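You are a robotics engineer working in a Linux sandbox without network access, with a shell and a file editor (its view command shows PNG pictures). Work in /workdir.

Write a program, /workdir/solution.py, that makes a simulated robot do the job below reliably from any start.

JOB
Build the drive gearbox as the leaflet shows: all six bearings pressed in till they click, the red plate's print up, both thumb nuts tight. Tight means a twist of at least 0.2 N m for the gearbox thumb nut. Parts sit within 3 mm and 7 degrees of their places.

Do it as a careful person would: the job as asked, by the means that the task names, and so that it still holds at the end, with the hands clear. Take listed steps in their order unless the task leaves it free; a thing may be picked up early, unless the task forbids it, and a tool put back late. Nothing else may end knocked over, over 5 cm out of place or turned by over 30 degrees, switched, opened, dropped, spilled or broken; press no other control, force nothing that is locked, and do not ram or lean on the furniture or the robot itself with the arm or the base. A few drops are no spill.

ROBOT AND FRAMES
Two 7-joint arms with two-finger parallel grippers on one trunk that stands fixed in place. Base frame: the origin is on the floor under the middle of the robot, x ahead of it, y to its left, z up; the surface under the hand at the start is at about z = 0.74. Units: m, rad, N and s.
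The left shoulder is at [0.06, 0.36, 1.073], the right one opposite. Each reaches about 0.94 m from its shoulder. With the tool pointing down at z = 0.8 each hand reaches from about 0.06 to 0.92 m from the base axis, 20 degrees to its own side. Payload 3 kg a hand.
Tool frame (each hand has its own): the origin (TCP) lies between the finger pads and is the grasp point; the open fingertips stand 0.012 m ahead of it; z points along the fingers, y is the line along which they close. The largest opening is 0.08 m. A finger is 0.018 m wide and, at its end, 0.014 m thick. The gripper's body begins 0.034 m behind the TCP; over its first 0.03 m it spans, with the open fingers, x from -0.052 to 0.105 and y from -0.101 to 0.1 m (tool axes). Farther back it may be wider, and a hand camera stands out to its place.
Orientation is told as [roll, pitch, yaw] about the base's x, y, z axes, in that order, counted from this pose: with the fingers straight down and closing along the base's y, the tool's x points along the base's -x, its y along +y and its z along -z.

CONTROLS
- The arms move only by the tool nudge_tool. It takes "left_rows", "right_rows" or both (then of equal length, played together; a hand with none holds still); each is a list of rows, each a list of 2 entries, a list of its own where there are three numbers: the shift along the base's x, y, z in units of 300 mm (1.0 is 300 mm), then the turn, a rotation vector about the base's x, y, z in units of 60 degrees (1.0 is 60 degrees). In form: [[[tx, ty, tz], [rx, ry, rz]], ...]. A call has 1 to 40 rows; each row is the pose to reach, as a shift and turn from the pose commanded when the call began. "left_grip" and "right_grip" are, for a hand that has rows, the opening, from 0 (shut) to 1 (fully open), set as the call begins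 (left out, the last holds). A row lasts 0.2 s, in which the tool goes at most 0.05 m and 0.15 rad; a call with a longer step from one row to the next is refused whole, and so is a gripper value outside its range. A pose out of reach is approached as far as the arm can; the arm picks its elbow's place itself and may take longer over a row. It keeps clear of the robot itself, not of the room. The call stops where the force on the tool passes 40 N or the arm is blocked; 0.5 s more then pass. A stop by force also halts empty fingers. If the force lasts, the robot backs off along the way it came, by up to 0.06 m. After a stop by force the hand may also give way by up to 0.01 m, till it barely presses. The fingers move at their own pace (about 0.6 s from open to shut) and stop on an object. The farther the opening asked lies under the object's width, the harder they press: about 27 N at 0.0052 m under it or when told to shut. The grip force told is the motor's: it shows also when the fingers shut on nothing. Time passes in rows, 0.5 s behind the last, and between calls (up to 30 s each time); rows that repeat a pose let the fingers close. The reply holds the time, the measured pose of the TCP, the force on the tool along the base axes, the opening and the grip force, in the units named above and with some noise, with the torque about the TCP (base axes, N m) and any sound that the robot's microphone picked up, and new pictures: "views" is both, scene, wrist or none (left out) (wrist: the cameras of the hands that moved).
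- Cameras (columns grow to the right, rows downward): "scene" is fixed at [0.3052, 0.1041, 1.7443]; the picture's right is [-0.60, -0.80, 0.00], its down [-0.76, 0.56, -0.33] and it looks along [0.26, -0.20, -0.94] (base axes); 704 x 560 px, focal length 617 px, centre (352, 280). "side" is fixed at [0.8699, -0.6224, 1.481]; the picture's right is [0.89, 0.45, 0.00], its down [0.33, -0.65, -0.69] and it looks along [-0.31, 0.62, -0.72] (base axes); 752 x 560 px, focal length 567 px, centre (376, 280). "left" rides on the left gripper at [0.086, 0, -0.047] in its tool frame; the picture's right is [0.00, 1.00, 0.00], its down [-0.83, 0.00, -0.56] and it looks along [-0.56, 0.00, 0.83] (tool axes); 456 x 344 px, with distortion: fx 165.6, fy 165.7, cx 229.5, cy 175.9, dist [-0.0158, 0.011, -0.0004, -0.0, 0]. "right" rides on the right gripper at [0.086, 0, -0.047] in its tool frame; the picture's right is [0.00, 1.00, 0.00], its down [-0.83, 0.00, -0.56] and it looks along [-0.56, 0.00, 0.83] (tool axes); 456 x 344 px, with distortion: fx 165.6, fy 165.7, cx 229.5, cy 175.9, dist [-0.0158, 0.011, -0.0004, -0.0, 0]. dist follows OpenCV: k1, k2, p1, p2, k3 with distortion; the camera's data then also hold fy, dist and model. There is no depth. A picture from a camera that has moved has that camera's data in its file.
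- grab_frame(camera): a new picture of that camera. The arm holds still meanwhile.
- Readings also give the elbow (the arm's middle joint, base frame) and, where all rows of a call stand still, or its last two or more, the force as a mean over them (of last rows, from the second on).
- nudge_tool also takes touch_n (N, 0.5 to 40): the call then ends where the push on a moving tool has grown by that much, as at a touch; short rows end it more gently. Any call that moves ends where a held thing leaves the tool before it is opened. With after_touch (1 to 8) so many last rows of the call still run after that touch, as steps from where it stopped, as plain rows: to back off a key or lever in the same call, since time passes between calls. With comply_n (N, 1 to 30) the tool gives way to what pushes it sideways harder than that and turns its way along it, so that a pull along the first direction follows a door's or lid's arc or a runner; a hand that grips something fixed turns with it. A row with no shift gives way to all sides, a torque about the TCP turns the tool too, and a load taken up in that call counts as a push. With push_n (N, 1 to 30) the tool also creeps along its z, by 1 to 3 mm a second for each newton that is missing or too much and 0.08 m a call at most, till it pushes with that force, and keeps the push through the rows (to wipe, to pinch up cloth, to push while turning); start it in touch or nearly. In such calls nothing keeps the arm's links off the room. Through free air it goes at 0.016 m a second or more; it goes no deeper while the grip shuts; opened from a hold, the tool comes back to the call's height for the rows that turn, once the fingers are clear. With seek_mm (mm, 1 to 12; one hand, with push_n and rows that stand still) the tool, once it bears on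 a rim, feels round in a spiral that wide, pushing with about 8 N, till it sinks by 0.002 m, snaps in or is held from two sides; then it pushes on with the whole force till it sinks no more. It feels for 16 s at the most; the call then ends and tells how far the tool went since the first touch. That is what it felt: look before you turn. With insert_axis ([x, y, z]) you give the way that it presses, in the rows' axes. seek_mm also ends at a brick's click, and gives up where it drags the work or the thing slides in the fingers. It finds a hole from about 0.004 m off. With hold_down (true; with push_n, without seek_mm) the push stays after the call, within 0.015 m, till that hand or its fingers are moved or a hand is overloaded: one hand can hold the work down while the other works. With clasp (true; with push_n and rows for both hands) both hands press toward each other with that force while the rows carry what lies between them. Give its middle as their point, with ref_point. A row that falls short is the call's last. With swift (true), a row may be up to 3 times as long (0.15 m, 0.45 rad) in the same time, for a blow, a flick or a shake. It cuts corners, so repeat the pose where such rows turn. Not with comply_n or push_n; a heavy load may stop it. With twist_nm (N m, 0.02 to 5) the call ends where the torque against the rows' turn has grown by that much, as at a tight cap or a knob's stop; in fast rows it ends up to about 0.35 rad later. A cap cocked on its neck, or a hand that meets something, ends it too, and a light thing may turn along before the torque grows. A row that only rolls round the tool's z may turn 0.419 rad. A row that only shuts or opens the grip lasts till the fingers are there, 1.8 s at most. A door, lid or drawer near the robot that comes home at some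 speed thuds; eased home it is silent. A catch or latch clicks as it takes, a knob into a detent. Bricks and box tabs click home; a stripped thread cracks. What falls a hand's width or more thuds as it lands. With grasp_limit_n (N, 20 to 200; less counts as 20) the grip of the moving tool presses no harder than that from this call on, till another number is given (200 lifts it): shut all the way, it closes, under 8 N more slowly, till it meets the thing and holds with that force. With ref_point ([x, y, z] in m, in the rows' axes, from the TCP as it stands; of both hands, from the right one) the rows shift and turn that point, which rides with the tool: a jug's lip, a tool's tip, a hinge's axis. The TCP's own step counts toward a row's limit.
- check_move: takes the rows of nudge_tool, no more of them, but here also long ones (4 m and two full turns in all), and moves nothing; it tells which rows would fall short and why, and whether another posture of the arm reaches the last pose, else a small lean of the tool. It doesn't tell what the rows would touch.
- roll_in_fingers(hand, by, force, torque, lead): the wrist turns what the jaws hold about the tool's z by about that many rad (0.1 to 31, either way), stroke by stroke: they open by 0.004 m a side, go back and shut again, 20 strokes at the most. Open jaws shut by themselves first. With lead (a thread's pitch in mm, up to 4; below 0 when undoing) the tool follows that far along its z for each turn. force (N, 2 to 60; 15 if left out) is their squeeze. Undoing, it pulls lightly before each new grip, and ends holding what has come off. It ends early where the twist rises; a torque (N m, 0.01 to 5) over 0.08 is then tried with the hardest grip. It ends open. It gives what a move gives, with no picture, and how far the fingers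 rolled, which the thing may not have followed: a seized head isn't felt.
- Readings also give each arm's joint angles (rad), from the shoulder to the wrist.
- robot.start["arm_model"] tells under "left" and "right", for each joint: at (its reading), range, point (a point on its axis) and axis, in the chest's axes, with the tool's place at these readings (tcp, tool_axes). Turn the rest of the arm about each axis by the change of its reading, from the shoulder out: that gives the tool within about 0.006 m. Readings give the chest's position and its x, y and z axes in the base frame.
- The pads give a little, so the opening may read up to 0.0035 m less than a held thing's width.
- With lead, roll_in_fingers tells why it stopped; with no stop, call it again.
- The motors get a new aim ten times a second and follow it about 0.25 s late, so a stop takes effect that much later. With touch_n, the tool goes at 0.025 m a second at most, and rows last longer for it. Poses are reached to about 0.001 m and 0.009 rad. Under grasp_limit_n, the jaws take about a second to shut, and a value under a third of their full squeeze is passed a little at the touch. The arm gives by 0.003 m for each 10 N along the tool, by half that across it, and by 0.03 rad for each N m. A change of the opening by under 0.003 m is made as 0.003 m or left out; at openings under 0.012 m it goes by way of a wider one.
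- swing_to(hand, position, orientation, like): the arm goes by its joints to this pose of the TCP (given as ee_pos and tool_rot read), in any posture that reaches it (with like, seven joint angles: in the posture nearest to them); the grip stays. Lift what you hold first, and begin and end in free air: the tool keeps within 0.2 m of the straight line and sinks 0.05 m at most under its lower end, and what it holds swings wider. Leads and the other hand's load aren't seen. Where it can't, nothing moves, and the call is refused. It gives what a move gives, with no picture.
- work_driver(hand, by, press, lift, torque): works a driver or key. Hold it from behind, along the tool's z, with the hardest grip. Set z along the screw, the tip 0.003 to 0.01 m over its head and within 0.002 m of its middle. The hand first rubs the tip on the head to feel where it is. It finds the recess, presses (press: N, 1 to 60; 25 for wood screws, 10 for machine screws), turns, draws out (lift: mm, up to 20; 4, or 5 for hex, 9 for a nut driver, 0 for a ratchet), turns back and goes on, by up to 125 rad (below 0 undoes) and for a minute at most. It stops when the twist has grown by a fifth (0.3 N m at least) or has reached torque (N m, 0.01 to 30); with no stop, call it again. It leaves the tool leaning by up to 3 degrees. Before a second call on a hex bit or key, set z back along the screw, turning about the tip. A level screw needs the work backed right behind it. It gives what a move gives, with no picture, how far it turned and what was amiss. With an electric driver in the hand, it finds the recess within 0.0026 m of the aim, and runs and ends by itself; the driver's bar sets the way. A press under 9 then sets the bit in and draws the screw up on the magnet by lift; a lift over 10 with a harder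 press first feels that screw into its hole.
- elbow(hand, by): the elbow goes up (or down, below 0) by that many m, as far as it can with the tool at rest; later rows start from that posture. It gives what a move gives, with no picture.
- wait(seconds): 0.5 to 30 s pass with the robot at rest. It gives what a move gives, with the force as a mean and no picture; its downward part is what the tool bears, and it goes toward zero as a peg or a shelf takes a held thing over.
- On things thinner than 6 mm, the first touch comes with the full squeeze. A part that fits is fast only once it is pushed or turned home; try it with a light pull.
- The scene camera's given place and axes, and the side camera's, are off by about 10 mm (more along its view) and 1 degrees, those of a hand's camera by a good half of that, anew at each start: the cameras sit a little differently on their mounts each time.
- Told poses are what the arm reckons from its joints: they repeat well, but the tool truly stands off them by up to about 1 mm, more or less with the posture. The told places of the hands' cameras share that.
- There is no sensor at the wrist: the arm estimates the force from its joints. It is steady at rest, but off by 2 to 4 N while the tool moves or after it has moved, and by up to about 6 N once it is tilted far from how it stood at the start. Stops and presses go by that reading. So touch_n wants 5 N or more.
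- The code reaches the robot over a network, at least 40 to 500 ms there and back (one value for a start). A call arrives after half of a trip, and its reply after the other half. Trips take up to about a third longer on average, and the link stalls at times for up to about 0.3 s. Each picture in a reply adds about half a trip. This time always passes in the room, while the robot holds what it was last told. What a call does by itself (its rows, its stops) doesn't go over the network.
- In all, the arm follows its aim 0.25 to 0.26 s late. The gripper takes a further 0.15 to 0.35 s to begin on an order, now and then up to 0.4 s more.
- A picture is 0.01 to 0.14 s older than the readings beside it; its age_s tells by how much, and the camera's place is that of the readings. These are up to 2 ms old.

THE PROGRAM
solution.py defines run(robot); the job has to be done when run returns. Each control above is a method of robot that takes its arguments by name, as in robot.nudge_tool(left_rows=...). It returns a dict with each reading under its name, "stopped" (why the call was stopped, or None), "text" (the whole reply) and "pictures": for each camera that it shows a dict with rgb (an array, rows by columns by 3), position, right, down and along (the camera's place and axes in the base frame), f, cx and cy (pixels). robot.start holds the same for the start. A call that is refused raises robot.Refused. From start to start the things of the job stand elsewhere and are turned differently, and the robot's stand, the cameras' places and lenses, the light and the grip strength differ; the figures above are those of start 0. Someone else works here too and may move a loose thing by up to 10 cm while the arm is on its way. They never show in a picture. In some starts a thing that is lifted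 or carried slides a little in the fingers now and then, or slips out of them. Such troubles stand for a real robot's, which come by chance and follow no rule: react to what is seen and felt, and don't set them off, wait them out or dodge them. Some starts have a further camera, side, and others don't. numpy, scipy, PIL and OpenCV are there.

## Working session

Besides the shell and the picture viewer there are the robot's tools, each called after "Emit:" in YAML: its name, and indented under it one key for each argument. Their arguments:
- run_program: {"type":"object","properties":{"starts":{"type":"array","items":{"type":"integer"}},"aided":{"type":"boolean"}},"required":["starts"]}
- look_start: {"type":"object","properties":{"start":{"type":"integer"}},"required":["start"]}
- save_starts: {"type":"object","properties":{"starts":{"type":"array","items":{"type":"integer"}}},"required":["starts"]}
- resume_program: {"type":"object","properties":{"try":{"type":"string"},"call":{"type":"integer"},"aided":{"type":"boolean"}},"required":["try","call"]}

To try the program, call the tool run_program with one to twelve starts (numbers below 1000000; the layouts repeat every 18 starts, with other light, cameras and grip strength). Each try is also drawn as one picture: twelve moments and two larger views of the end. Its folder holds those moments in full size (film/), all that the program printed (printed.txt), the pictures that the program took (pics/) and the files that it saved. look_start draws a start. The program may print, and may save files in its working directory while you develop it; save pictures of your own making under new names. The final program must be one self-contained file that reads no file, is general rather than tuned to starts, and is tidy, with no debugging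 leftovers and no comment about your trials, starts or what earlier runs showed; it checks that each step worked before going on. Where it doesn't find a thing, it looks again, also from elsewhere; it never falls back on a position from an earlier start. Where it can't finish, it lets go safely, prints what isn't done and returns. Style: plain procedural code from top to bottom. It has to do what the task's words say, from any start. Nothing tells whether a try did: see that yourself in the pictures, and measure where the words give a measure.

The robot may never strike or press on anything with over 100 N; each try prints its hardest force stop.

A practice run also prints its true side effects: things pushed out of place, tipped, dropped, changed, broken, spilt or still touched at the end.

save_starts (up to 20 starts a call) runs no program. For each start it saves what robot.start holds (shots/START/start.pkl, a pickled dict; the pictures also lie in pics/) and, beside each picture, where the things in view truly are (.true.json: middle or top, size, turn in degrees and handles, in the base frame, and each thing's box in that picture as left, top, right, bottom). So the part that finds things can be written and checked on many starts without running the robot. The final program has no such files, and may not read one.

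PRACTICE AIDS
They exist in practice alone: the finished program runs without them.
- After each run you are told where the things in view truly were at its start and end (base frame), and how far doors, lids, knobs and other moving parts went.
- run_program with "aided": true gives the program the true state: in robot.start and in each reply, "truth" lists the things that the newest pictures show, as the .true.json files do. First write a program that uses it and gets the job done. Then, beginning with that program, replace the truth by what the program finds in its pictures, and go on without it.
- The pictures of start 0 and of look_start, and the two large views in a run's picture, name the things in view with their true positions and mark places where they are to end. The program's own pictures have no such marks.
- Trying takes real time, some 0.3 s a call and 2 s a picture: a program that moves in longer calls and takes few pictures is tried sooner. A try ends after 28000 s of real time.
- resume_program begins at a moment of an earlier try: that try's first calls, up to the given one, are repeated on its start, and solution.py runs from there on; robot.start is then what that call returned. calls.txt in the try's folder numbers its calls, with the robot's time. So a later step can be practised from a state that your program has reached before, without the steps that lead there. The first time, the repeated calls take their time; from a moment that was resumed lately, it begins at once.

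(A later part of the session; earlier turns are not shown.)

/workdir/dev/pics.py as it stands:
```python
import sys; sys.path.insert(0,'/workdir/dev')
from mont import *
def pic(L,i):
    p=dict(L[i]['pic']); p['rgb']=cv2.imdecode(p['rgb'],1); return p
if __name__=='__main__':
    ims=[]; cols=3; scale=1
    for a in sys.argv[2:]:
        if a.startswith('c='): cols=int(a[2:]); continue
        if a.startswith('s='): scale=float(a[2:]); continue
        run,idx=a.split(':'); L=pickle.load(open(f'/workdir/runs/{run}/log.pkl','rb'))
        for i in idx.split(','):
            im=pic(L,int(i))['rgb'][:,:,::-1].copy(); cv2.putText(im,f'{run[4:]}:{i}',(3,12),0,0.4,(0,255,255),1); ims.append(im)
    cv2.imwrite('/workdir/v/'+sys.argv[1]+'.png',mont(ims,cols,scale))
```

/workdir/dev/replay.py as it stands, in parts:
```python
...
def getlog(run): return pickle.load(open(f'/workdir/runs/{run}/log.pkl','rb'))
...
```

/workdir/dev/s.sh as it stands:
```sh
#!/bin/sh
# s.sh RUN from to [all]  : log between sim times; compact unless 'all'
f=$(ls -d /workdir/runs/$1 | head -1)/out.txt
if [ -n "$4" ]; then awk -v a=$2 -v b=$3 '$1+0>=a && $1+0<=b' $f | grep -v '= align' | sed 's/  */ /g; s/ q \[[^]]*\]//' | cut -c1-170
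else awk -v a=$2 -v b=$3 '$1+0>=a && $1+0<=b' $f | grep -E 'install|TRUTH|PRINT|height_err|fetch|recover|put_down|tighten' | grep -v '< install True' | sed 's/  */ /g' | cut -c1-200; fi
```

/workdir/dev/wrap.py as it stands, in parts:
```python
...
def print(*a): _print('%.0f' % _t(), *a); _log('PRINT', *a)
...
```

```bash
cd /workdir; ls runs/018_start0; cat runs/018_start0/printed.txt | head; dev/s.sh 018_start0 405 548 all | cut -c1-200
```

```text
calls.txt
film
film.png
log.pkl
out.txt
pics
printed.txt
solution.py
 406.3 . r 3 [ 614.6 -100.3 809. ] [ -3. -4. 646.] F [ 2. -2.5 0.2] T0.20 w24.8 g27 
 407.7 . r 3 [ 614.4 -100.8 809.1] [ -6. -7. 340.] F [ 2. -1.9 1.2] T0.10 w24.8 g27 
 409.1 . r 3 [ 613.8 -101.1 809. ] [-2. -4. 46.] F [ 1.6 -2.5 1.7] T0.05 w24.6 g27 
 410.5 . r 3 [ 613.3 -101.2 808.9] [ -3. -1. -253.] F [ 1. -4.3 3.4] T0.16 w24.6 g27 
 411.9 . r 3 [ 613.1 -101.1 808.8] [ -7. 0. -559.] F [-0.3 -2.5 2.4] T0.02 w24.3 g27 
 413.3 . r 3 [ 612.7 -100.2 808.7] [ -8. 3. -857.] F [-1.4 -3.1 1.4] T0.16 w24.6 g27 
 414.7 STEPS turns 6.23 mean 0.10 [15. 21. 10. 9. 2. 15. 7. -6. 6. 20. 10. 5. 16. 2. 16.] z 808.7 Fz 1.4
 414.7 . r 2 [ 612.7 -100.2 808.7] [ -9. 3. -859.] F [-2.5 -3.4 1.4] T0.11 w24.3 g27 
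 415.9 . r 1 [ 612.8 -100.2 808.7] [ -3. 0. -859.] F [ 0.5 -0.2 0.9] T0.03 w32.4 g0 
 418.1 . r 13 [613.4 -99.5 808.9] [ -4. 5. -2639.] F [-0.2 0.7 0.9] T0.12 w32.4 g0 
 421.4 # picture 32 right call 233
 421.4 = height_error nut@IN stud -> None
 421.4 BASE s [ 537.2 -109.3 739.9 3049.9] [([0.534, -0.107, 0.771], 175.0)] None
 421.4 . r 1 [ 613.6 -100. 808.6] [ 2. -4. -2648.] F [0.3 1. 1.3] T0.18 w24.6 g27 
 423.4 . r 3 [ 613.5 -100. 808.6] [ 0. -3. -2687.] F [-0.1 1.2 1. ] T0.23 w24.6 g27 
 424.8 . r 3 [ 613.2 -100.2 808.6] [ 0. -3. -2738.] F [-0.1 2.2 1.5] T0.22 w24.8 g27 
 426.2 . r 3 [ 613.2 -100.2 808.6] [ -4. 4. -2785.] F [0.2 0.8 0.8] T0.22 w24.8 g27 
 427.6 . r 3 [ 613.3 -100.2 808.6] [ -5. 3. -2836.] F [ 0.1 -0.3 1.8] T0.21 w24.6 g27 
 429.1 . r 3 [ 613.2 -100.1 808.6] [ 0. 0. -2892.] F [-1.1 -0.5 1.4] T0.19 w24.3 g27 
 430.4 . r 3 [ 613.3 -100.1 808.6] [ 0. 0. -2938.] F [-0.2 0.4 1.4] T0.16 w24.3 g27 
 431.9 . r 3 [ 613.2 -100.2 808.6] [ 0. 0. -2990.] F [ 0. -0.4 2.1] T0.09 w24.6 g26 
 433.2 . r 3 [ 613.2 -100.2 808.6] [ 0. 0. -3040.] F [-0.7 0.3 1.9] T0.06 w24.6 g27 
 434.7 STEPS slow mean 0.17 [23. 22. 22. 21. 19. 16. 9. 6.] z 808.6 Fz 1.9
 434.7 . r 1 [ 613.3 -100.2 808.6] [ 0. -2. 2841.] F [1.3 0.9 1. ] T0.17 w24.6 g27 
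 435.7 . r 1 [ 613.2 -100.4 808.4] [ 0. -2. 2444.] F [ 1.1 -0.9 1. ] T0.26 w24.6 g27 
 436.7 . r 1 [ 613.1 -100.3 808.2] [ 0. -2. 2044.] F [ 0.6 -0.7 2. ] T-0.14 w24.8 g27 
 437.7 . r 1 [ 613.4 -100.2 808. ] [ 0. -3. 1639.] F [ 1.5 -0.2 1.8] T-0.04 w24.6 g27 
 438.7 . r 1 [ 613.8 -100.8 807.9] [ -4. -2. 1243.] F [ 1.3 -1.2 1.7] T0.09 w24.8 g27 
 439.7 STEPS fast mean 0.07 [ 17. 26. -14. -4. 9.] z 807.9 Fz 1.7
 439.7 . r 2 [ 613.9 -100.8 807.9] [ -4. -2. 1243.] F [ 1.4 -1.9 1.8] T-0.03 w24.6 g27 
 440.9 . r 1 [ 612.9 -100. 807.8] [ -4. -2. 1243.] F [ 0.8 -0.8 1.8] T-0.03 w32.7 g0 
 442.3 . r 7 [ 613.4 -100.1 808.7] [ -2. 4. -2639.] F [-1.2 -0.9 1.7] T-0.11 w32.7 g0 
 444.5 . r 1 [ 613.8 -100.3 808.2] [ -2. 2. -2646.] F [-0.2 -1.7 1.2] T-0.03 w24.8 g27 
 445.7 . r 10 {'twist_nm': 0.45} [ 613. -100.6 808.1] [ 2. 0. 2841.] F [-1.3 -2.2 0.3] T0.15 w24.8 g26 
 450.1 TWIST 0.45 False 0.7961853071795861
 450.1 . r 2 [ 613. -100.6 808.1] [ 4. 0. 2838.] F [-1. -2.3 0.6] T0.05 w24.8 g27 
 451.3 . r 1 [613.3 -99.9 807.9] [ -6. 3. 2838.] F [1. 0.1 0.1] T-0.06 w32.7 g0 
 453.0 . r 3 [ 613.3 -100. 808.3] [ 0. 2. -2639.] F [0.8 0.1 0.5] T-0.15 w32.7 g0 
 454.4 . r 1 [ 613.4 -100.2 808.2] [ 0. 0. -2646.] F [ 2.2 -1.8 0.4] T-0.11 w24.8 g27 
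 455.8 . r 10 {'twist_nm': 0.35} [ 613.6 -100.2 808.2] [ 0. -2. 2847.] F [-0.7 -0.9 0.8] T0.15 w24.8 g27 
 459.4 TWIST 0.35 False 0.7901853071795863
 459.4 . r 2 [ 613.6 -100.3 808.2] [ 0. -2. 2845.] F [-1.1 -0.6 0.7] T-0.08 w24.8 g27 
 460.6 . r 1 [ 613.6 -100.3 808.2] [ 0. -2. 2845.] F [-1. -0.5 0.6] T-0.10 w32.7 g0 
 462.3 . r 3 [612.8 -99.7 808.8] [ -2. 0. -2637.] F [ 0. -0.4 1.8] T-0.11 w32.7 g0 
 463.7 . r 1 [613. -99.7 808.8] [ 0. 0. -2644.] F [ 1.4 -0.6 2.3] T-0.08 w24.8 g27 
 465.1 . r 10 {'twist_nm': 0.25} [612.8 -99.8 808.8] [ 0. 0. -2686.] F [-0.4 0. 1. ] T-0.20 w24.8 g27 ['stopped in row 2 (right hand): the torque grew by the amount asked
 466.3 TWIST 0.25 True 0.04199999999999937
 466.3 . r 2 [612.8 -99.8 808.8] [ 0. 0. -2684.] F [-1.2 0.2 1.2] T-0.02 w24.6 g27 
 467.5 . r 1 [ 613.8 -100.4 808.4] [ 0. -2. -2684.] F [-0.7 0.2 1. ] T-0.05 w32.7 g0 
 469.2 . r 2 [ 613.9 -100.2 810.8] [ 0. 0. -2639.] F [0. 0.3 0.9] T-0.19 w32.7 g0 
 470.4 # picture 33 right call 266
 470.4 = height_error nut@IN stud -> None
 470.4 BASE t [ 536.9 -108.4 739.8 3050.6] [([0.534, -0.106, 0.771], 175.0)] None
 470.4 . r 1 [ 613.7 -100. 810.8] [ -2. 0. -2640.] F [0. 1.1 0.7] T-0.18 w24.6 g27 
 472.4 . r 4 [ 613.7 -100. 810.8] [ -1. 0. -2639.] F [-0.9 0.3 5. ] T-0.12 w24.6 g27 
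 474.0 . r 4 [613.7 -99.9 810.7] [ 0. 0. -2639.] F [-2.1 -0.8 9.8] T-0.15 w24.6 g27 
 475.6 . r 4 [613.7 -99.9 810.7] [ 0. 2. -2639.] F [-3.8 -2.4 14.3] T-0.14 w24.6 g27 
 477.2 . r 4 [613.8 -99.8 810.3] [ 0. 2. -2639.] F [-4.1 -3. 17.7] T-0.12 w24.6 g27 
 478.8 . r 4 [613.9 -99.8 809.6] [ 0. 2. -2639.] F [-5.4 -4. 21.3] T-0.13 w24.6 g27 
 480.4 . r 4 [614. -99.8 809.5] [ 2. 2. -2639.] F [-6.4 -5.1 25.6] T-0.13 w24.6 g27 
 482.0 . r 4 [614. -99.8 809.5] [ 2. 3. -2639.] F [-7.8 -6. 30.3] T-0.11 w24.6 g27 
 483.6 . r 4 [614.1 -99.7 809.4] [ 2. 3. -2639.] F [-9. -7.1 34.8] T-0.10 w24.6 g27 
 485.2 AXIAL [[810.8, 810.6999999999999, 810.6999999999999, 810.3000000000001, 809.6, 809.5, 809.5, 809.4], [5.0, 9.8, 14.3, 17.7, 21.3, 25.6, 30.3, 34.8]] grip 27.4
 485.2 . r 5 [ 614.1 -100.1 809.5] [ 0. 0. -2639.] F [2.7 2.3 0.5] T-0.18 w24.6 g27 
 487.0 . r 1 [ 613.2 -100. 809.2] [ 0. 0. -2636.] F [ 0.7 -0.4 1.1] T-0.09 w32.4 g0 
 488.4 . r 7 [613.4 -99.5 808.6] [ 0. -3. 1635.] F [0.2 1.1 0.5] T-0.03 w32.4 g0 
 490.7 . r 1 [613.5 -99.9 808.2] [ 2. -4. 1641.] F [-1.2 0.1 1.9] T0.04 w24.6 g27 
 491.9 . r 2 [613.5 -99.8 808.2] [ 0. -4. 1717.] F [0.7 2.1 0.5] T-0.19 w24.3 g27 
 493.1 . r 2 [ 613.4 -100. 808.2] [ 0. -2. 1798.] F [-0.2 -1.3 1.4] T-0.08 w24.6 g27 
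 494.3 . r 2 [ 613.8 -100.2 808. ] [ 0. -2. 1880.] F [-0.7 0.2 1.8] T-0.22 w24.8 g27 
 495.5 . r 2 [ 613.8 -100.2 808. ] [ 0. -2. 1957.] F [0. 0.3 1.8] T-0.21 w24.8 g27 
 496.7 . r 2 [ 613.8 -100. 808. ] [ 0. -1. 2035.] F [-1. -0.5 2.8] T-0.20 w24.6 g27 
 497.9 . r 2 [613.7 -99.9 808.1] [ 0. -1. 2119.] F [-0.1 1.1 2.8] T-0.23 w24.8 g28 
 499.1 . r 2 [ 613.7 -100. 808.1] [ 0. -2. 2197.] F [0.9 2.2 1.5] T-0.11 w24.6 g27 
 500.3 . r 2 [ 613.7 -100. 808.1] [ 0. -2. 2276.] F [1.3 2. 1.2] T-0.06 w24.3 g27 
 501.5 STEPS undo mean -0.16 [-19. -8. -22. -21. -20. -23. -11. -6.] z 808.1 Fz 1.2
 501.5 . r 2 [613.7 -99.9 808.1] [ 0. -1. 2213.] F [-0.2 -0.5 2.1] T0.26 w24.6 g27 
 502.7 . r 2 [ 613.7 -100. 808.1] [ 0. -2. 2134.] F [-1. -0.9 2.5] T0.32 w24.8 g27 
 503.9 . r 2 [613.5 -99.7 808.1] [ 0. -2. 2052.] F [2.6 2.4 1.6] T0.24 w24.8 g27 
 505.1 . r 2 [ 613.8 -100.1 808. ] [ 0. -2. 1971.] F [1. 0.9 0.9] T0.21 w24.6 g27 
 506.3 . r 2 [613.7 -99.9 808. ] [ 0. -2. 1887.] F [0.7 0.3 1.1] T0.16 w24.8 g27 
 507.5 . r 2 [613.6 -99.6 808. ] [ 0. -4. 1812.] F [1. 0.4 1.3] T0.22 w24.6 g27 
 508.7 . r 2 [613.7 -99.6 808. ] [ 0. -3. 1729.] F [-1.6 -1.3 2.8] T0.13 w24.3 g27 
 509.9 . r 2 [613.8 -99.9 807.9] [ 0. -3. 1648.] F [-0.2 0.2 2. ] T0.11 w24.6 g28 
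 511.1 . r 2 [613.8 -99.9 807.9] [ 2. -4. 1572.] F [-0.2 -0.8 1.9] T0.16 w24.6 g27 
 512.3 . r 2 [613.9 -99.3 807.9] [ 0. -4. 1489.] F [ 3.2 -0.2 0.1] T0.08 w24.3 g28 
 513.5 . r 2 [ 614. -100. 807.9] [ 0. -6. 1407.] F [ 1.4 -0.2 1.7] T0.08 w24.6 g27 
 514.7 . r 2 [ 613.8 -100.1 808. ] [ 1. -3. 1333.] F [ 0.9 -0.5 1.6] T0.15 w24.8 g27 
 515.9 STEPS redo mean 0.18 [26. 32. 24. 21. 16. 22. 13. 11. 16. 8. 8. 15.] z 808.0 Fz 1.6
 515.9 . r 2 [ 613.8 -100.1 808. ] [ 2. -4. 1337.] F [ 0.2 -0.5 1.8] T-0.13 w24.8 g27 
 517.1 . r 1 [ 613.8 -100.2 808. ] [ 2. -4. 1338.] F [ 0.4 -0.4 1.6] T-0.01 w32.7 g0 
 518.5 . r 4 [613.3 -99.6 808.2] [ -3. 0. 2152.] F [ 1.2 -1.1 1.1] T-0.06 w32.7 g0 
 520.1 . r 0 [615.1 -99.6 807.9] [ 0. -3. 1094.] F [0.8 0.9 1.8] T0.03 w38.9 g0 ['fingers rolled: 0.995', 'strokes: 2']
 537.6 ROLL 0.25 ['fingers rolled: 0.995', 'strokes: 2']
 537.6 . r 0 [ 617. -100.8 807.7] [ 0. 0. 93.] F [-0.4 0. 1.8] T-0.03 w39.4 g0 ['fingers rolled: 0.', 'strokes: 1']
 545.5 ROLL 0.5 ['fingers rolled: 0.995', 'strokes: 1']
 545.5 . r 6 [ 616.7 -101.6 850.3] [ 0. 0. 93.] F [ 0.4 -0.4 0.4] T-0.18 w39.4 g0 
 547.5 # picture 34 right call 306
 547.5 = height_error nut@IN stud -> 0.001059
 547.5 BASE end [ 537.6 -109.1 739.4 3040.8] [([0.535, -0.107, 0.771], 174.0)] 0.0010594930095869648
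 547.5 < tighten True
 547.5 < install True
 547.5 TRUTH []
 547.5 . r 4 [ 617.3 -101.5 980.2] [ 0. -2. 93.] F [ 0.8 -0.7 1.3] T-0.02 w39.4 g0 
```

```bash
cd /workdir; for d in runs/01[3-8]_*; do echo -n "$d: "; grep -o ' g[0-9]* ' $d/out.txt 2>/dev/null | sort | uniq -c | sort -rn | head -3 | tr '\n' ' '; echo; done; for s in 13 6; do echo start $s; awk '/STEPS turns 6|STEPS turns 5.5/{f=1} f' runs/018_start$s/out.txt | grep -oE '\[[ 0-9.-]*\] F|T-?[0-9.]+ w[0-9.]+|STEPS.*mean [0-9.-]*|TWIST.*' | tr '\n' ' ' | sed -E 's/\[ *-?[0-9.]+ +-?[0-9.]+ +(-?[0-9]+)\. *\] F /\1:/g; s/STEPS/\n/g' | cut -c1-900; done
```

```text
runs/013_start19: 
runs/013_start22: 
runs/013_start30: 
runs/013_start9: 
runs/015_start0: 
runs/015_start4: 
runs/015_start5: 
runs/015_start9: 
runs/016_start0: 
runs/016_start13: 
runs/016_start9: 
runs/017_start0: 
runs/017_start13: 
runs/017_start9: 
runs/018_start0:     159  g27      102  g0        8  g28  
runs/018_start13:     153  g41      100  g0       14  g42  
runs/018_start6:     172  g32      122  g0        4  g31  
runs/018_start9:     127  g32       72  g0       39  g25  
start 13

 turns 5.58 mean 0.07 2611:T0.01 w24.3 2611:T-0.04 w32.1 827:T0.02 w32.1 826:T0.00 w24.3 533:T0.22 w24.3 230:T0.22 w24.3 -63:T0.35 w23.8 -368:T0.09 w24.0 -669:T0.05 w23.8 -965:T0.46 w24.3 -1267:T0.22 w24.3 -1565:T0.26 w24.0 -1864:T0.27 w24.3 -2168:T0.25 w24.3 -2463:T0.36 w23.8 -2766:T0.29 w24.0 -3068:T0.17 w24.0 2920:T0.24 w24.3 2615:T0.19 w24.3 
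 turns 6.29 mean 0.24 2611:T0.12 w24.3 2611:T0.01 w32.4 836:T0.09 w32.4 829:T0.21 w24.3 780:T0.26 w24.3 736:T0.35 w24.3 687:T0.39 w24.3 637:T0.46 w24.0 588:T0.39 w24.0 534:T0.17 w24.6 489:T0.21 w24.6 438:T0.27 w24.6 
 slow mean 0.31 31:T0.15 w24.3 -367:T0.43 w24.6 -772:T0.18 w24.3 -1166:T0.34 w24.6 -1567:T0.04 w24.3 
 fast mean 0.23 -1571:T0.01 w24.3 -1571:T-0.13 w32.4 834:T0.00 w32.4 825:T-0.04 w24.0 33:T0.03 w24.0 TWIST 0.45 False 0.7919999999999996 32:T-0.04 w24.0 32:T-0.01 w31.9 836:T-0.18 w31.9 825:T-0.17 w23.8 667:T-0.20 w24.0 TWIST 0.35 True 0.15799999999999959 670:T-0.11 w24.0 670:T-0.04 w32.1 838:T0.05 w32.1 834:T0.04 w24.3 630:T-0.12 w24.3 TWIST 0.25 True 0.2040000000000003 633:T-0.07 w24.3 633:T-0.03 w32.4 841:T0.11 w32.4 837:T0.06 w24.0 837:T0.08 w24.0 837:T0.10 w24.0 837:T0.09 w24.0 837:T0.05 w24.0 836:T0.01 w23.8 836:T0.03 w23.8 836:T-0.01 w23.8 836:T0.00 w23.8 842:T-0.11 w23.8 843:T0.06 w32.7 -1171:T0.06 w32.7 -1162:T0.06 w24.6 -1089:T-0.11 w24.6 -1004:T-0.21 w24.3 -928:T0.00 w24.3 -850:T-0.23 w24.3 -773:T-0.25 w24.3 -689:T-0.31 w24.3 -608:T-0.33 w24.6 -532:T-0.31 w24.6 
 undo mean -0.22 -597:T0.06 w24.6 -674:T0.07 w24.3 -755:T0.36 w24.3 -835:T0.22 w24.3 -915:T0.24 w24.3 -998:T0.20 w24.3 -1074:T0.14 w24.6 -1152:T0.38 w24.6 -1239:T0.22 w24.3 -1318:T0.29 w24.6 -1395:T0.25 w24.6 -1475:T0.23 w24.3 
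 redo mean 0.22 -1475:T-0.08 w24.3 -1464:T0.05 w32.1 -656:T-0.03 w32.1 -674:T0.15 w38.1 -1679:T-0.14 w37.5 -1679:T0.03 w37.5 -1681:T-0.06 w37.5 5:T0.13 w37.5 
start 6

 turns 5.51 mean 0.15 -784:T0.16 w24.4 -784:T0.16 w32.5 -2558:T0.11 w32.5 -2569:T0.06 w24.4 -2866:T0.11 w24.6 3119:T0.34 w24.4 2824:T0.38 w24.6 2522:T0.19 w24.6 2222:T0.18 w24.4 1918:T0.22 w24.9 1616:T0.27 w24.4 1316:T0.24 w24.4 1022:T0.37 w24.6 723:T0.33 w24.4 421:T0.33 w24.6 118:T0.17 w24.6 -181:T0.36 w24.4 -480:T0.36 w24.9 -782:T0.14 w24.4 
 turns 6.22 mean 0.27 -783:T0.02 w24.4 -783:T0.09 w32.2 -2560:T0.04 w32.2 -2571:T-0.05 w24.4 -2615:T0.35 w24.4 -2662:T0.19 w24.4 -2710:T0.14 w24.6 -2761:T0.32 w24.6 -2810:T0.44 w24.6 -2857:T0.27 w24.6 -2915:T0.30 w24.6 -2962:T0.30 w24.6 
 slow mean 0.29 2922:T0.34 w24.6 2518:T0.29 w24.6 2121:T0.34 w24.6 1714:T0.13 w24.9 1316:T0.11 w24.6 
 fast mean 0.24 1316:T0.11 w24.4 1318:T0.14 w32.5 -2557:T0.18 w32.5 -2564:T0.07 w24.4 2922:T0.33 w24.4 TWIST 0.45 False 0.7971853071795856 2920:T0.29 w24.4 2920:T0.21 w32.5 -2562:T0.09 w32.5 -2566:T0.14 w24.4 -2623:T0.09 w24.4 TWIST 0.35 True 0.05700000000000083 -2622:T0.18 w24.4 -2622:T0.13 w32.5 -2567:T0.11 w32.5 -2567:T0.15 w24.4 -2648:T0.10 w24.4 TWIST 0.25 True 0.08099999999999907 -2646:T0.15 w24.4 -2644:T0.09 w32.5 -2569:T0.24 w32.5 -2571:T0.16 w24.1 -2571:T0.18 w24.1 -2570:T0.19 w24.1 -2570:T0.17 w24.1 -2569:T0.20 w24.1 -2569:T0.21 w24.1 -2569:T0.20 w24.1 -2569:T0.21 w24.1 -2569:T0.22 w24.1 -2569:T0.24 w24.1 -2569:T0.32 w32.2 1714:T0.30 w32.2 1718:T0.21 w24.6 1791:T0.06 w24.6 1867:T-0.14 w24.6 1948:T-0.04 w24.6 2032:T-0.08 w24.4 2108:T0.10 w24.4 2187:T-0.16 w24.4 2269:T-0.04 w24.1 2346:T0.07 w24.4 
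 undo mean -0.03 2281:T0.40 w24.4 2202:T0.30 w24.4 2119:T0.22 w24.4 2042:T0.41 w24.4 1958:T0.29 w24.6 1878:T0.33 w24.6 1803:T0.33 w24.6 1721:T0.32 w24.6 1646:T0.25 w24.6 1558:T0.36 w24.6 1482:T0.31 w24.4 1400:T0.26 w24.4 
 redo mean 0.32 1398:T0.20 w24.4 1398:T0.13 w32.5 2224:T0.00 w32.5 1127:T0.09 w38.6 128:T0.09 w38.6 128:T0.05 w38.6 128:T0.12 w38.6 3:T0.22 w38.6 
```

```bash
cd /workdir; dev/s.sh 018_start9 340 400 all | cut -c1-230 | head -50; cat runs/018_start9/printed.txt | head -5; cat start0/pics/000_right.json | head -40; ls start0 start0/pics
```

```text
 340.6 . r 3 [ 404. -252.6 808.5] [ 0. 4. -98.] F [0. 0.8 0.8] T-0.21 w24.6 g32 
 341.9 . r 3 [ 404.1 -252.5 808.9] [ -2. 5. -394.] F [-1.1 -0.8 -1.2] T-0.08 w24.6 g32 
 343.1 . r 3 [ 404. -252.1 808.4] [ -4. 5. -695.] F [-1. 0.6 -0.1] T-0.12 w24.6 g32 
 344.3 . r 3 [ 403.9 -252.2 808.6] [ 0. 2. -991.] F [-1.4 1.5 -1. ] T0.11 w24.6 g32 
 345.5 STEPS turns 5.32 mean -0.09 [-18. -13. -11. -12. -6. -16. 7. -8. -4. -5. -20. -21. -8. -12. 11.] z 808.6 Fz -1.0
 345.5 . r 2 [ 403.9 -252.2 808.5] [ -2. 2. -991.] F [-2. 0.5 -1. ] T0.03 w24.6 g32 
 346.5 . r 1 [ 403.7 -252.2 808.5] [ -2. 2. -993.] F [-1.5 -0.1 -0.3] T-0.08 w32.6 g0 
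 348.4 . r 13 [ 404.8 -252.2 808.4] [ -4. 5. -2770.] F [-0.1 -0.8 0.7] T-0.29 w32.6 g0 
 351.7 # picture 29 right call 234
 351.7 = height_error nut@IN stud -> None
 351.7 BASE s [ 481.6 -242.2 740.4 -63.2] [([0.482, -0.242, 0.771], -3.0)] None
 351.7 . r 1 [ 404.3 -251.9 808.4] [ -5. 4. -2777.] F [-1.3 -0.6 0.7] T-0.18 w24.6 g32 
 353.4 . r 3 [ 403.8 -252.2 808.4] [ -2. 5. -3074.] F [-0.8 1. -0.9] T0.07 w24.2 g32 
 354.6 . r 3 [ 403.7 -252.3 808.4] [ 0. 5. 2911.] F [-1.4 -0.4 -0.6] T-0.04 w24.2 g32 
 355.9 . r 3 [ 403.9 -252. 808.2] [ 0. 4. 2607.] F [-1.9 -1.1 1.3] T0.14 w24.6 g32 
 357.2 . r 3 [ 403.9 -252.3 808.1] [ 0. 3. 2302.] F [-1.8 -0.6 0.5] T0.07 w24.4 g32 
 358.4 . r 3 [ 404. -252.4 808. ] [ 0. 4. 2012.] F [-1.5 -1.9 0. ] T0.19 w24.6 g32 
 359.7 . r 3 [ 403.7 -251.8 807.6] [ 2. 3. 1704.] F [-6.5 -0.4 0.2] T0.14 w24.9 g32 
 360.9 . r 3 [ 403.4 -251.5 807.7] [ 2. 2. 1407.] F [-4.1 0. -0.5] T0.12 w24.4 g32 
 362.3 . r 3 [ 403.6 -251.8 807.8] [ 2. 0. 1110.] F [-4.5 0.7 0.2] T0.04 w24.6 g32 
 363.5 . r 3 [ 404.1 -252.5 807.8] [ 4. 3. 805.] F [-3.6 0.1 -0.2] T-0.05 w24.0 g32 
 364.7 . r 3 [ 403.6 -252.8 808.7] [ -5. -2. 499.] F [-1.9 -0.2 -0.2] T-0.17 w0.0 g25 ['stopped in row 3 (right hand): the held thing left the tool; the commanded pose is
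 366.3 PRINT Step 4: stopped in row 3 (right hand): the held thing left the tool; the commanded pose is now the measured one.
 366.3 > recover
 366.3 > survey
 366.3 . r 6 [ 403.5 -252.9 979.9] [ -3. -4. 499.] F [-1.7 -0.1 0. ] T-0.22 w0.0 g25 
 368.3 . r 0 [ 300.2 -529.7 999.9] [-3. 0. 3.] F [-2.3 -1.6 0.6] T-0.22 w0.0 g25 
 372.4 # picture 30 scene call 248
 372.4 > read_scene
 372.4 = find_slab base (0.55 -0.04 0.74) 0.33 (red) -> ([ 505.7 -239.1 740. 2977.9] 0.7171)
 372.4 base [ 505.7 -239.1 740. 2977.9] | small bronze gear 447 63 0.99; large bronze gear 709 -237 0.99; bearing 561 155 0.99; nut 667 24 0.98; bearing 836 -242 0.98; be
 372.4 > find_base
 372.4 . r 11 [ 509.9 -219.7 869.5] [ 0. 3. 1326.] F [-1.3 -1.5 -0.3] T0.00 w0.0 g25 
 381.2 # picture 31 right call 250
 381.2 = find_slab base (0.5057 -0.2391 0.74) 0.03 (red) -> ([ 527.4 -223.9 740. -199.5] 0.5182)
 381.2 PRINT Step 4: no base where the scene camera saw it.
 381.2 > recover
 381.2 > survey
 381.2 . r 4 [ 510. -220. 980.] [ 0. 0. 1325.] F [-0.2 -0.5 0.1] T-0.15 w0.0 g25 
 383.8 . r 0 [ 299.9 -529.6 1000. ] [ 2. -1. -2.] F [ 0. 0.3 -0.2] T-0.18 w0.0 g25 
 385.7 # picture 32 scene call 253
 385.7 > read_scene
 385.7 = find_slab base (0.55 -0.04 0.74) 0.33 (red) -> ([ 505.7 -239.1 740. 2977.9] 0.7153)
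 385.7 base [ 505.7 -239.1 740. 2977.9] | small bronze gear 447 63 1.00; large bronze gear 709 -237 0.99; bearing 561 155 0.98; nut 667 24 0.98; bearing 836 -242 0.98; be
 385.7 > find_base
 385.7 . r 11 [ 510.5 -219.6 870. ] [ -6. 5. 1334.] F [-1.5 -0.8 -0.5] T-0.13 w0.0 g25 
 395.2 # picture 33 right call 255
 395.2 = find_slab base (0.5057 -0.2391 0.74) 0.03 (red) -> ([ 527.3 -223.4 740. -205.1] 0.5166)
 395.2 PRINT Step 4: no base where the scene camera saw it.
 395.2 > recover
366 Step 4: stopped in row 3 (right hand): the held thing left the tool; the commanded pose is now the measured one.
381 Step 4: no base where the scene camera saw it.
395 Step 4: no base where the scene camera saw it.
410 Step 4: no base where the scene camera saw it.
423 Step 4: no base where the scene camera saw it.
{"position": [0.4437, -0.3429, 1.0651], "right": [0.0001, 1.0, 0.001], "down": [0.8265, -0.0006, 0.563], "along": [0.563, 0.0008, -0.8265], "f": 165.6, "cx": 229.5, "cy": 175.9, "fy": 165.7, "dist": [-0.0158, 0.011, -0.0004, -0.0, 0], "model": "radial", "age_s": 0.048}start0:
pics

start0/pics:
000_left.json
000_left.png
000_right.json
000_right.png
000_scene.json
000_scene.png
000_side.json
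000_side.png
```

```bash
cd /workdir; nproc; free -g | head -2; grep -l "left the tool" runs/*/out.txt runs/*/printed.txt runs/*/calls.txt 2>/dev/null; grep -h -B3 "left the tool" runs/00*/out.txt | cut -c1-220 | head -50; grep -h TRUTH runs/015_start4/out.txt runs/015_start5/out.txt | cut -c1-250; grep -h "height_error" runs/015_start4/out.txt | cut -c1-100
```

```text
2
               total        used        free      shared  buff/cache   available
Mem:               3           0           3           0           0           3
runs/008_start3/out.txt
runs/015_start0/out.txt
runs/016_start0/out.txt
runs/018_start9/out.txt
runs/015_start0/printed.txt
runs/016_start0/printed.txt
runs/018_start9/printed.txt
r [580.4 -83.2 783. ]  -> p=[581.3 -82.9 786.6] yaw=-1.925 F=[-0.4, 0.8, -0.8] Tz=0.26 w=42.6 g=0.0 
fine 0 [0.  0.1 0.5]
r [ 648.  -323.5  756.5]  -> p=[ 648.  -323.3  757. ] yaw=-0.005 F=[-0.8, 1.1, -0.3] Tz=0.35 w=49.3 g=39.1 
r [ 648.  -323.5  850. ]  -> p=[ 647.7 -322.9  844.5] yaw=-0.003 F=[0.3, 2.4, -3.5] Tz=0.21 w=20.4 g=0.1 ['stopped in row 3 (right hand): the held thing left the tool; the commanded pose is now the measured one']
 136.2  TRUTH [('gearbox bearing', [0.407, 0.094, 0.752], [0.748, 0.757], 121.0, 0)]
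 186.1  TRUTH [('gearbox bearing', [0.447, 0.088, 0.752], [0.748, 0.757], 66.0, 0)]
 235.0  TRUTH [('gearbox bearing', [0.487, 0.082, 0.752], [0.748, 0.757], 0.0, 0)]
 273.7  TRUTH [('short gear shaft', [0.407, 0.094, 0.77], [0.746, 0.794], 96.0, 0)]
 304.8  TRUTH [('short gear shaft', [0.447, 0.088, 0.77], [0.746, 0.794], -138.0, 0)]
 356.9  TRUTH [('long gear shaft', [0.488, 0.082, 0.779], [0.746, 0.812], 37.0, 0)]
 403.1  TRUTH [('small black gear', [0.407, 0.094, 0.763], [0.757, 0.769], 65.0, 0)]
 462.7  TRUTH [('large black gear', [0.443, 0.082, 0.764], [0.758, 0.77], 0.0, 0)]
 503.9  TRUTH [('white spacer', [0.488, 0.079, 0.747], [0.74, 0.753], -109.0, 0)]
 555.7  TRUTH [('white spacer', [0.403, 0.085, 0.776], [0.769, 0.783], 25.0, 0)]
 599.9  TRUTH [('large black gear', [0.442, 0.082, 0.764], [0.758, 0.77], 13.0, 0), ('small bronze gear', [0.442, 0.082, 0.776], [0.77, 0.783], -166.0, 0)]
 133.4  TRUTH []
 178.8  TRUTH [('gearbox bearing', [0.59, 0.067, 0.752], [0.748, 0.757], -16.0, 0)]
 225.3  TRUTH [('gearbox bearing', [0.59, 0.027, 0.752], [0.748, 0.757], 14.0, 0)]
 259.5  TRUTH [('short gear shaft', [0.59, 0.108, 0.77], [0.746, 0.794], -85.0, 0)]
 294.0  TRUTH [('short gear shaft', [0.59, 0.067, 0.77], [0.746, 0.794], -138.0, 0)]
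 329.0  TRUTH [('long gear shaft', [0.59, 0.027, 0.779], [0.746, 0.812], -94.0, 0)]
 382.6  TRUTH [('small black gear', [0.591, 0.108, 0.763], [0.757, 0.769], 120.0, 0)]
 136.2    = height_error bearing@IN -> 0.0002727
 186.1    = height_error bearing@MID -> -1.279e-05
 235.0    = height_error bearing@OUT -> 0.0003395
 273.7    = height_error short shaft@IN -> 0.000545
 304.8    = height_error short shaft@MID -> 0.0008108
 356.9    = height_error long shaft@OUT -> 0.001111
 403.1    = height_error small black gear@IN -> 0.001124
 462.7    = height_error large black gear@MID -> 0.002116
 503.9    = height_error spacer@OUT -> -0.007363
 555.7    = height_error spacer@IN -> 0.003389
 599.9    = height_error small bronze gear@MID -> 0.004024
```

```bash
cd /workdir; for r in 015_start0 016_start0; do echo == $r; cat runs/$r/printed.txt | cut -c1-150 | head; grep -B8 -A4 -m2 "stopped in.*left the tool" runs/$r/out.txt | grep -v '= align' | sed 's/  */ /g' | cut -c1-190; done; dev/s.sh 015_start4 490 700; dev/s.sh 018_start6 0 250 | head -30
```

```text
== 015_start0
150 Step 2: the bearing is not between the fingers.
4936 Step 15: stopped in row 2 (right hand): the held thing left the tool; the commanded pose is now the measured one.
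4954 Step 15: no hand can bring the plate to its place.
4972 Step 15: no hand can bring the plate to its place.
4991 Step 15: no hand can bring the plate to its place.
5010 Step 15: no hand can bring the plate to its place.
5028 Step 15: no hand can bring the plate to its place.
5047 Step 15: no hand can bring the plate to its place.
5053 Not done: plate at MID.
5053 Not done: bearing at IN.
4926.9 . r 4 [538.7 19.6 760.2] [ 4. -2. 1442.] F [ 0.3 -1.1 2.1] T0.11 w25.9 q [ 0.4 -0.5 -0.4] 
4928.5 . r 1 [538.3 20.5 758.2] [ 3. -2. 1433.] F [-1. -1.3 1.3] T0.13 w25.9 q [ 0.4 -0.5 -0.4] 
4929.5 . r 1 [539.2 20. 758.1] [ 4. -2. 1442.] F [-0.7 -0.8 0.9] T0.14 w25.9 q [ 0.4 -0.5 -0.4] 
4930.5 . r 2 [539.2 20. 757.1] [ 4. -2. 1442.] F [-0.4 -1. 1.1] T0.15 w25.9 q [ 0.4 -0.5 -0.4] 
4931.7 . r 3 [538.6 20.7 757.2] [ 4. -2. 1433.] F [ 0.1 -0.4 0.8] T0.13 w17.0 q [ 0.4 -0.5 -0.4] 
4933.5 offset [ -0.3 -20.2 -17.1 -1564.1] 0.017
4933.5 > put_down [ 560. 20. 740. -120.9]
4933.5 . r 4 [539.1 22.5 780.2] [ 0. 2. 1440.] F [-0.4 -0.4 -2. ] T-0.08 w17.0 q [ 0.4 -0.5 -0.4] 
4935.2 . r 2 [539.9 22.4 767.3] [ 0. 2. 1442.] F [-0.2 -0.4 -0.4] T0.14 w0.0 q [ 0.4 -0.5 -0.4] ['stopped in row 2 (right hand): the held thing left the tool; the commanded pose is now the m
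4936.2 PRINT Step 15: stopped in row 2 (right hand): the held thing left the tool; the commanded pose is now the measured one.
4936.2 > recover
4936.2 > survey
4936.2 . r 9 [539.6 21.6 980.3] [ -2. 0. 1442.] F [ 0.3 -1. -0.2] T0.20 w0.0 q [ 0.6 -0.3 -0.6] 
4938.8 . r 0 [ 300.3 -530.1 999.7] [ 0. 0. -2.] F [-0.2 0.9 -0.3] T0.08 w0.0 q [ 0.2 0.2 -0.8] 
== 016_start0
217 Step 3: the arm fell short.
223 Step 3: stopped in row 8 (right hand): the held thing left the tool; the commanded pose is now the measured one.
244 Step 3: no hand can bring the plate to its place.
270 Step 3: no hand can bring the plate to its place.
309 Step 3: the arm fell short.
348 Step 3: the plate is not between the fingers.
357 Not done: plate at MID.
357 Not done: bearing at MID.
357 Not done: nut at IN stud.
357 Not done: nut at OUT stud.
 209.2 < aim_at [ 537.1 -109.1 803.3 3056.2]
 209.2 > enter plate@MID [ 537.1 -109.1 803.3 3056.2] 1.484
 209.2 . r 40 [ 558.9 -109.8 837. ] [ 2. -2. -1386.] F [-0.1 -0.1 -0.7] T-0.03 w17.0 q [ 1.5 -1.6 -3.6] ['right hand out of reach, approached as far as the arm can: row 26 (row 26: joint 7 a
 216.2 . r 6 [ 558.8 -109.6 837.4] [ 2. -3. -1377.] F [-0.2 -0.6 -1. ] T0.00 w17.0 q [ 1.5 -1.6 -3.6] ['right hand out of ']
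 217.2 PRINT Step 3: the arm fell short.
 217.2 > recover
 217.2 . r 1 [ 558.8 -109.6 837.4] [ 2. -3. -1377.] F [-0.1 -0.6 -1. ] T0.00 w17.0 q [ 1.5 -1.6 -3.6] 
 218.2 > put_down [ 540. 60. 740. -821.2]
 218.2 . r 11 [532.3 24.4 777.6] [ 2. 2. -2095.] F [ 0.6 0.3 -0.1] T0.01 w0.0 q [ 1.3 -1.5 -2.8] ['stopped in row 8 (right hand): the held thing left the tool; the commanded pose is now the 
 222.8 PRINT Step 3: stopped in row 8 (right hand): the held thing left the tool; the commanded pose is now the measured one.
 222.8 > recover
 222.8 > survey
 222.8 . r 8 [532.1 24.3 980. ] [ 1. 4. -2089.] F [-0.6 -0.4 1.1] T-0.11 w0.0 q [ 1.6 -1.2 -2.8] 
 225.4 . r 0 [ 300.3 -529.6 999.8] [-4. 0. -2.] F [0.6 1. 0.4] T-0.11 w0.0 q [-0.2 -0.2 -0.5] 
 503.9 = height_error spacer@OUT -> -0.007363
 503.9 TRUTH [('white spacer', [0.488, 0.079, 0.747], [0.74, 0.753], -109.0, 0)]
 503.9 > install spacer@IN
 555.7 = height_error spacer@IN -> 0.003389
 555.7 TRUTH [('white spacer', [0.403, 0.085, 0.776], [0.769, 0.783], 25.0, 0)]
 555.7 > install small bronze gear@MID
 599.9 = height_error small bronze gear@MID -> 0.004024
 599.9 TRUTH [('large black gear', [0.442, 0.082, 0.764], [0.758, 0.77], 13.0, 0), ('small bronze gear', [0.442, 0.082, 0.776], [0.77, 0.783], -166.0, 0)]
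 599.9 > install large bronze gear@OUT
 604.2 PRINT Step 12: no large bronze gear where it was seen.
 604.2 > recover
 609.5 > install large bronze gear@OUT
 609.5 > fetch large bronze gear@OUT
 609.5 PRINT Step 12: no hand can bring the large bronze gear to its place.
 609.5 > recover
 609.5 > install large bronze gear@OUT
 609.5 > fetch large bronze gear@OUT
 609.5 PRINT Step 12: no hand can bring the large bronze gear to its place.
 609.5 > recover
 609.5 > install large bronze gear@OUT
 609.5 > fetch large bronze gear@OUT
 609.5 PRINT Step 12: no hand can bring the large bronze gear to its place.
 609.5 > recover
 609.5 > install large bronze gear@OUT
 609.5 > fetch large bronze gear@OUT
 609.5 PRINT Step 12: no hand can bring the large bronze gear to its place.
 609.5 > recover
 609.5 > install large bronze gear@OUT
 609.5 > fetch large bronze gear@OUT
 609.5 PRINT Step 12: no hand can bring the large bronze gear to its place.
 609.5 > recover
 609.5 > install large bronze gear@OUT
 609.5 > fetch large bronze gear@OUT
 609.5 PRINT Step 12: no hand can bring the large bronze gear to its place.
 609.5 > recover
 609.5 > install large bronze gear@OUT
 609.5 > fetch large bronze gear@OUT
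 609.5 PRINT Step 12: no hand can bring the large bronze gear to its place.
 609.5 PRINT Not done: large bronze gear at OUT.
 609.5 PRINT Not done: standoff at IN stud.
 609.5 PRINT Not done: standoff at OUT stud.
 609.5 PRINT Not done: plate at MID.
 609.5 PRINT Not done: bearing at IN.
 609.5 PRINT Not done: bearing at MID.
 609.5 PRINT Not done: bearing at OUT.
 609.5 PRINT Not done: nut at IN stud.
 609.5 PRINT Not done: nut at OUT stud.
 75.4 PRINT Step 1: no long shaft where it was seen.
 75.4 > recover
 92.8 PRINT Step 1: no long shaft where it was seen.
 92.8 > recover
 110.5 PRINT Step 1: no long shaft where it was seen.
 110.5 > recover
 126.0 PRINT Step 1: no long shaft where it was seen.
 126.0 > recover
 141.7 > install standoff@IN stud
 146.2 PRINT Step 1: no standoff where it was seen.
 146.2 > recover
 162.8 > install standoff@IN stud
 198.1 = height_error standoff@IN stud -> 0.0002981
 198.1 TRUTH [('blue standoff', [0.577, -0.066, 0.769], [0.754, 0.783], -77.0, 0)]
 198.1 > install standoff@OUT stud
 241.8 = height_error standoff@OUT stud -> 0.0007559
 241.8 TRUTH [('blue standoff', [0.418, -0.089, 0.769], [0.754, 0.783], 123.0, 0)]
 241.8 > install plate@MID
 241.8 > fetch plate@MID
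 241.8 = choose_fetch plate@MID -> (plate/right[776.5 -81.1 767.9 25.3 0. 0. ] c1.0 [ 440. 120. 740. -1669.6])
```

```bash
cd /workdir; grep -E "base \[|picture|look_at|find_part" runs/018_start6/out.txt | sed 's/  */ /g' | awk '$1+0>60 && $1+0<170' | cut -c1-700 | grep -v "> look" | head -30; python - <<'E'
exec(open('/workdir/dev/replay.py').read())
L=getlog('018_start6')
print([(i,l['cam'],l['tag']) for i,l in enumerate(L)][15:30])
for t in L[0]['truth']: print(t['name'],t['centre'])
E
```

```text
 75.4 # picture 16 left call 40
 75.4 = find_part long shaft [634.5 236.3 747. 0. ] 0.012 -> ([632.3 241.5 747. 0. ] 0.1031)
 79.7 # picture 17 scene call 43
 79.7 base [ 500.6 -77.4 739. 3107.2] | plate 777 -101 0.93; spacer 679 -96 1.00; spacer 711 -177 1.00; large bronze gear 765 -340 1.00; bearing 796 -243 1.00; bearing 386 -256 0.99; nut 678 243 0.99; small bronze gear 579 -177 0.99; nut 547 221 0.98; bearing 664 -8 0.98; bearing 698 -270 0.98; bearing 643 -175 0.97; bearing 558 4 0.97; large black gear 558 -344 0.97; short shaft 618 121 0.94; standoff 795 100 0.94; short shaft 748 65 0.90; standoff 664 44 0.86; small black gear 572 59 0.82; long shaft 390 -236 0.29
 92.8 # picture 18 left call 46
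 92.8 = find_part long shaft [ 390.1 -235.8 747. 0. ] 0.012 -> ([ 376.9 -250.4 747. 0. ] 0.2658)
 98.6 # picture 19 scene call 49
 98.6 base [ 500.6 -77.4 739. 3107.2] | plate 777 -101 0.93; spacer 711 -177 1.00; large bronze gear 765 -340 1.00; spacer 679 -96 1.00; bearing 796 -243 1.00; bearing 386 -255 0.99; nut 678 243 0.99; small bronze gear 579 -177 0.99; bearing 664 -8 0.98; bearing 698 -270 0.98; nut 547 221 0.98; bearing 643 -175 0.97; bearing 558 4 0.97; large black gear 558 -344 0.97; standoff 795 100 0.94; short shaft 618 121 0.94; short shaft 748 65 0.89; standoff 664 44 0.86; small black gear 573 59 0.82; long shaft 646 -397 0.26
 110.5 # picture 20 right call 52
 110.5 = find_part long shaft [ 645.7 -397.4 747. 0. ] 0.012 -> ([ 654.1 -405.1 747. 0. ] 0.3149)
 114.8 # picture 21 scene call 55
 114.8 base [ 500.6 -77.4 739. 3107.2] | plate 777 -101 0.93; spacer 679 -96 1.00; spacer 711 -177 1.00; large bronze gear 765 -340 1.00; bearing 796 -243 1.00; bearing 386 -255 0.99; nut 678 243 0.99; small bronze gear 579 -177 0.99; bearing 664 -8 0.98; nut 547 221 0.98; bearing 698 -268 0.97; large black gear 558 -344 0.97; bearing 643 -175 0.97; bearing 558 4 0.97; short shaft 618 122 0.94; standoff 795 100 0.94; short shaft 748 65 0.89; standoff 664 44 0.86; small black gear 573 59 0.83; long shaft 654 -469 0.13
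 126.0 # picture 22 right call 58
 126.0 = find_part long shaft [ 654.5 -468.6 747. 0. ] 0.012 -> ([ 638.8 -458.4 747. 0. ] 0.02764)
 130.5 # picture 23 scene call 61
 130.5 base [ 500.6 -77.4 739. 3107.2] | plate 777 -101 0.93; spacer 711 -177 1.00; large bronze gear 765 -340 1.00; spacer 679 -96 1.00; bearing 386 -256 1.00; bearing 796 -243 0.99; nut 678 243 0.99; small bronze gear 579 -177 0.99; bearing 664 -8 0.98; nut 547 221 0.98; bearing 698 -268 0.98; bearing 558 4 0.97; bearing 643 -175 0.97; large black gear 558 -344 0.97; short shaft 618 122 0.94; standoff 795 100 0.94; short shaft 748 65 0.89; standoff 664 44 0.86; small black gear 573 59 0.82; long shaft 643 -415 0.12
 141.7 # picture 24 right call 64
 141.7 = find_part long shaft [ 643.2 -414.9 747. 0. ] 0.012 -> ([ 655.4 -413.6 747. 0. ] 0.3359)
 141.7 < look_at False
 146.2 # picture 25 right call 67
 146.2 = find_part standoff [664.5 43.5 740. 0. ] 0.012 -> ([655.1 29.8 740. 0. ] -0.3)
 151.6 # picture 26 scene call 70
 151.6 base [ 500.6 -77.4 739. 3107.2] | plate 777 -101 0.93; spacer 711 -177 1.00; spacer 679 -96 1.00; large bronze gear 765 -340 1.00; bearing 796 -243 1.00; bearing 386 -256 0.99; nut 678 243 0.99; small bronze gear 579 -177 0.99; bearing 664 -8 0.98; nut 547 221 0.98; bearing 698 -268 0.98; large black gear 558 -344 0.97; bearing 558 4 0.97; bearing 643 -175 0.97; short shaft 618 121 0.94; standoff 795 100 0.94; short shaft 748 65 0.89; standoff 687 116 0.87; small black gear 572 59 0.82; long shaft 643 -415 0.12
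 162.8 # picture 27 right call 73
 162.8 = find_part long shaft [ 643.2 -414.9 747. 0. ] 0.012 -> ([ 655.6 -413.5 747. 0. ] 0.3352)
 162.8 < look_at False
 167.8 # picture 28 right call 76
 167.8 = find_part standoff [687. 116. 740. 0.] 0.012 -> ([687.6 116.7 740. 0. ] 0.9715)
 167.8 < look_at True
[(15, 'right', 'find_base'), (16, 'left', 'look_at'), (17, 'scene', 'scene'), (18, 'left', 'look_at'), (19, 'scene', 'scene'), (20, 'right', 'look_at'), (21, 'scene', 'scene'), (22, 'right', 'look_at'), (23, 'scene', 'scene'), (24, 'right', 'look_at'), (25, 'right', 'look_at'), (26, 'scene', 'scene'), (27, 'right', 'look_at'), (28, 'right', 'look_at'), (29, 'right', 'aim_at')]
gearbox base [0.499, -0.078, 0.771]
front plate [0.779, -0.105, 0.757]
short gear shaft [0.751, 0.066, 0.764]
short gear shaft [0.636, 0.241, 0.764]
long gear shaft [0.618, 0.123, 0.78]
small black gear [0.573, 0.059, 0.746]
large black gear [0.559, -0.347, 0.746]
small bronze gear [0.579, -0.178, 0.746]
large bronze gear [0.767, -0.343, 0.746]
white spacer [0.712, -0.178, 0.747]
white spacer [0.68, -0.095, 0.747]
blue standoff [0.796, 0.101, 0.755]
blue standoff [0.666, 0.044, 0.755]
gearbox bearing [0.644, -0.175, 0.745]
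gearbox bearing [0.666, -0.007, 0.745]
gearbox bearing [0.386, -0.256, 0.745]
```

```bash
cd /workdir; python - <<'E'
exec(open('/workdir/dev/replay.py').read())
L=getlog('018_start6')
im=pic(L,17)['rgb'][:,:,::-1]
a=cv2.resize(im[60:400,150:560],None,fx=2,fy=2,interpolation=cv2.INTER_CUBIC)
b=pic(L,16)['rgb'][:,:,::-1]; c=pic(L,24)['rgb'][:,:,::-1]
out=np.zeros((688,820+456,3),np.uint8); out[:680,:820]=a; out[:344,820:]=b; out[344:,820:]=c
cv2.imwrite('/workdir/v/a.png',out)
E
```

```text
(no output)
```

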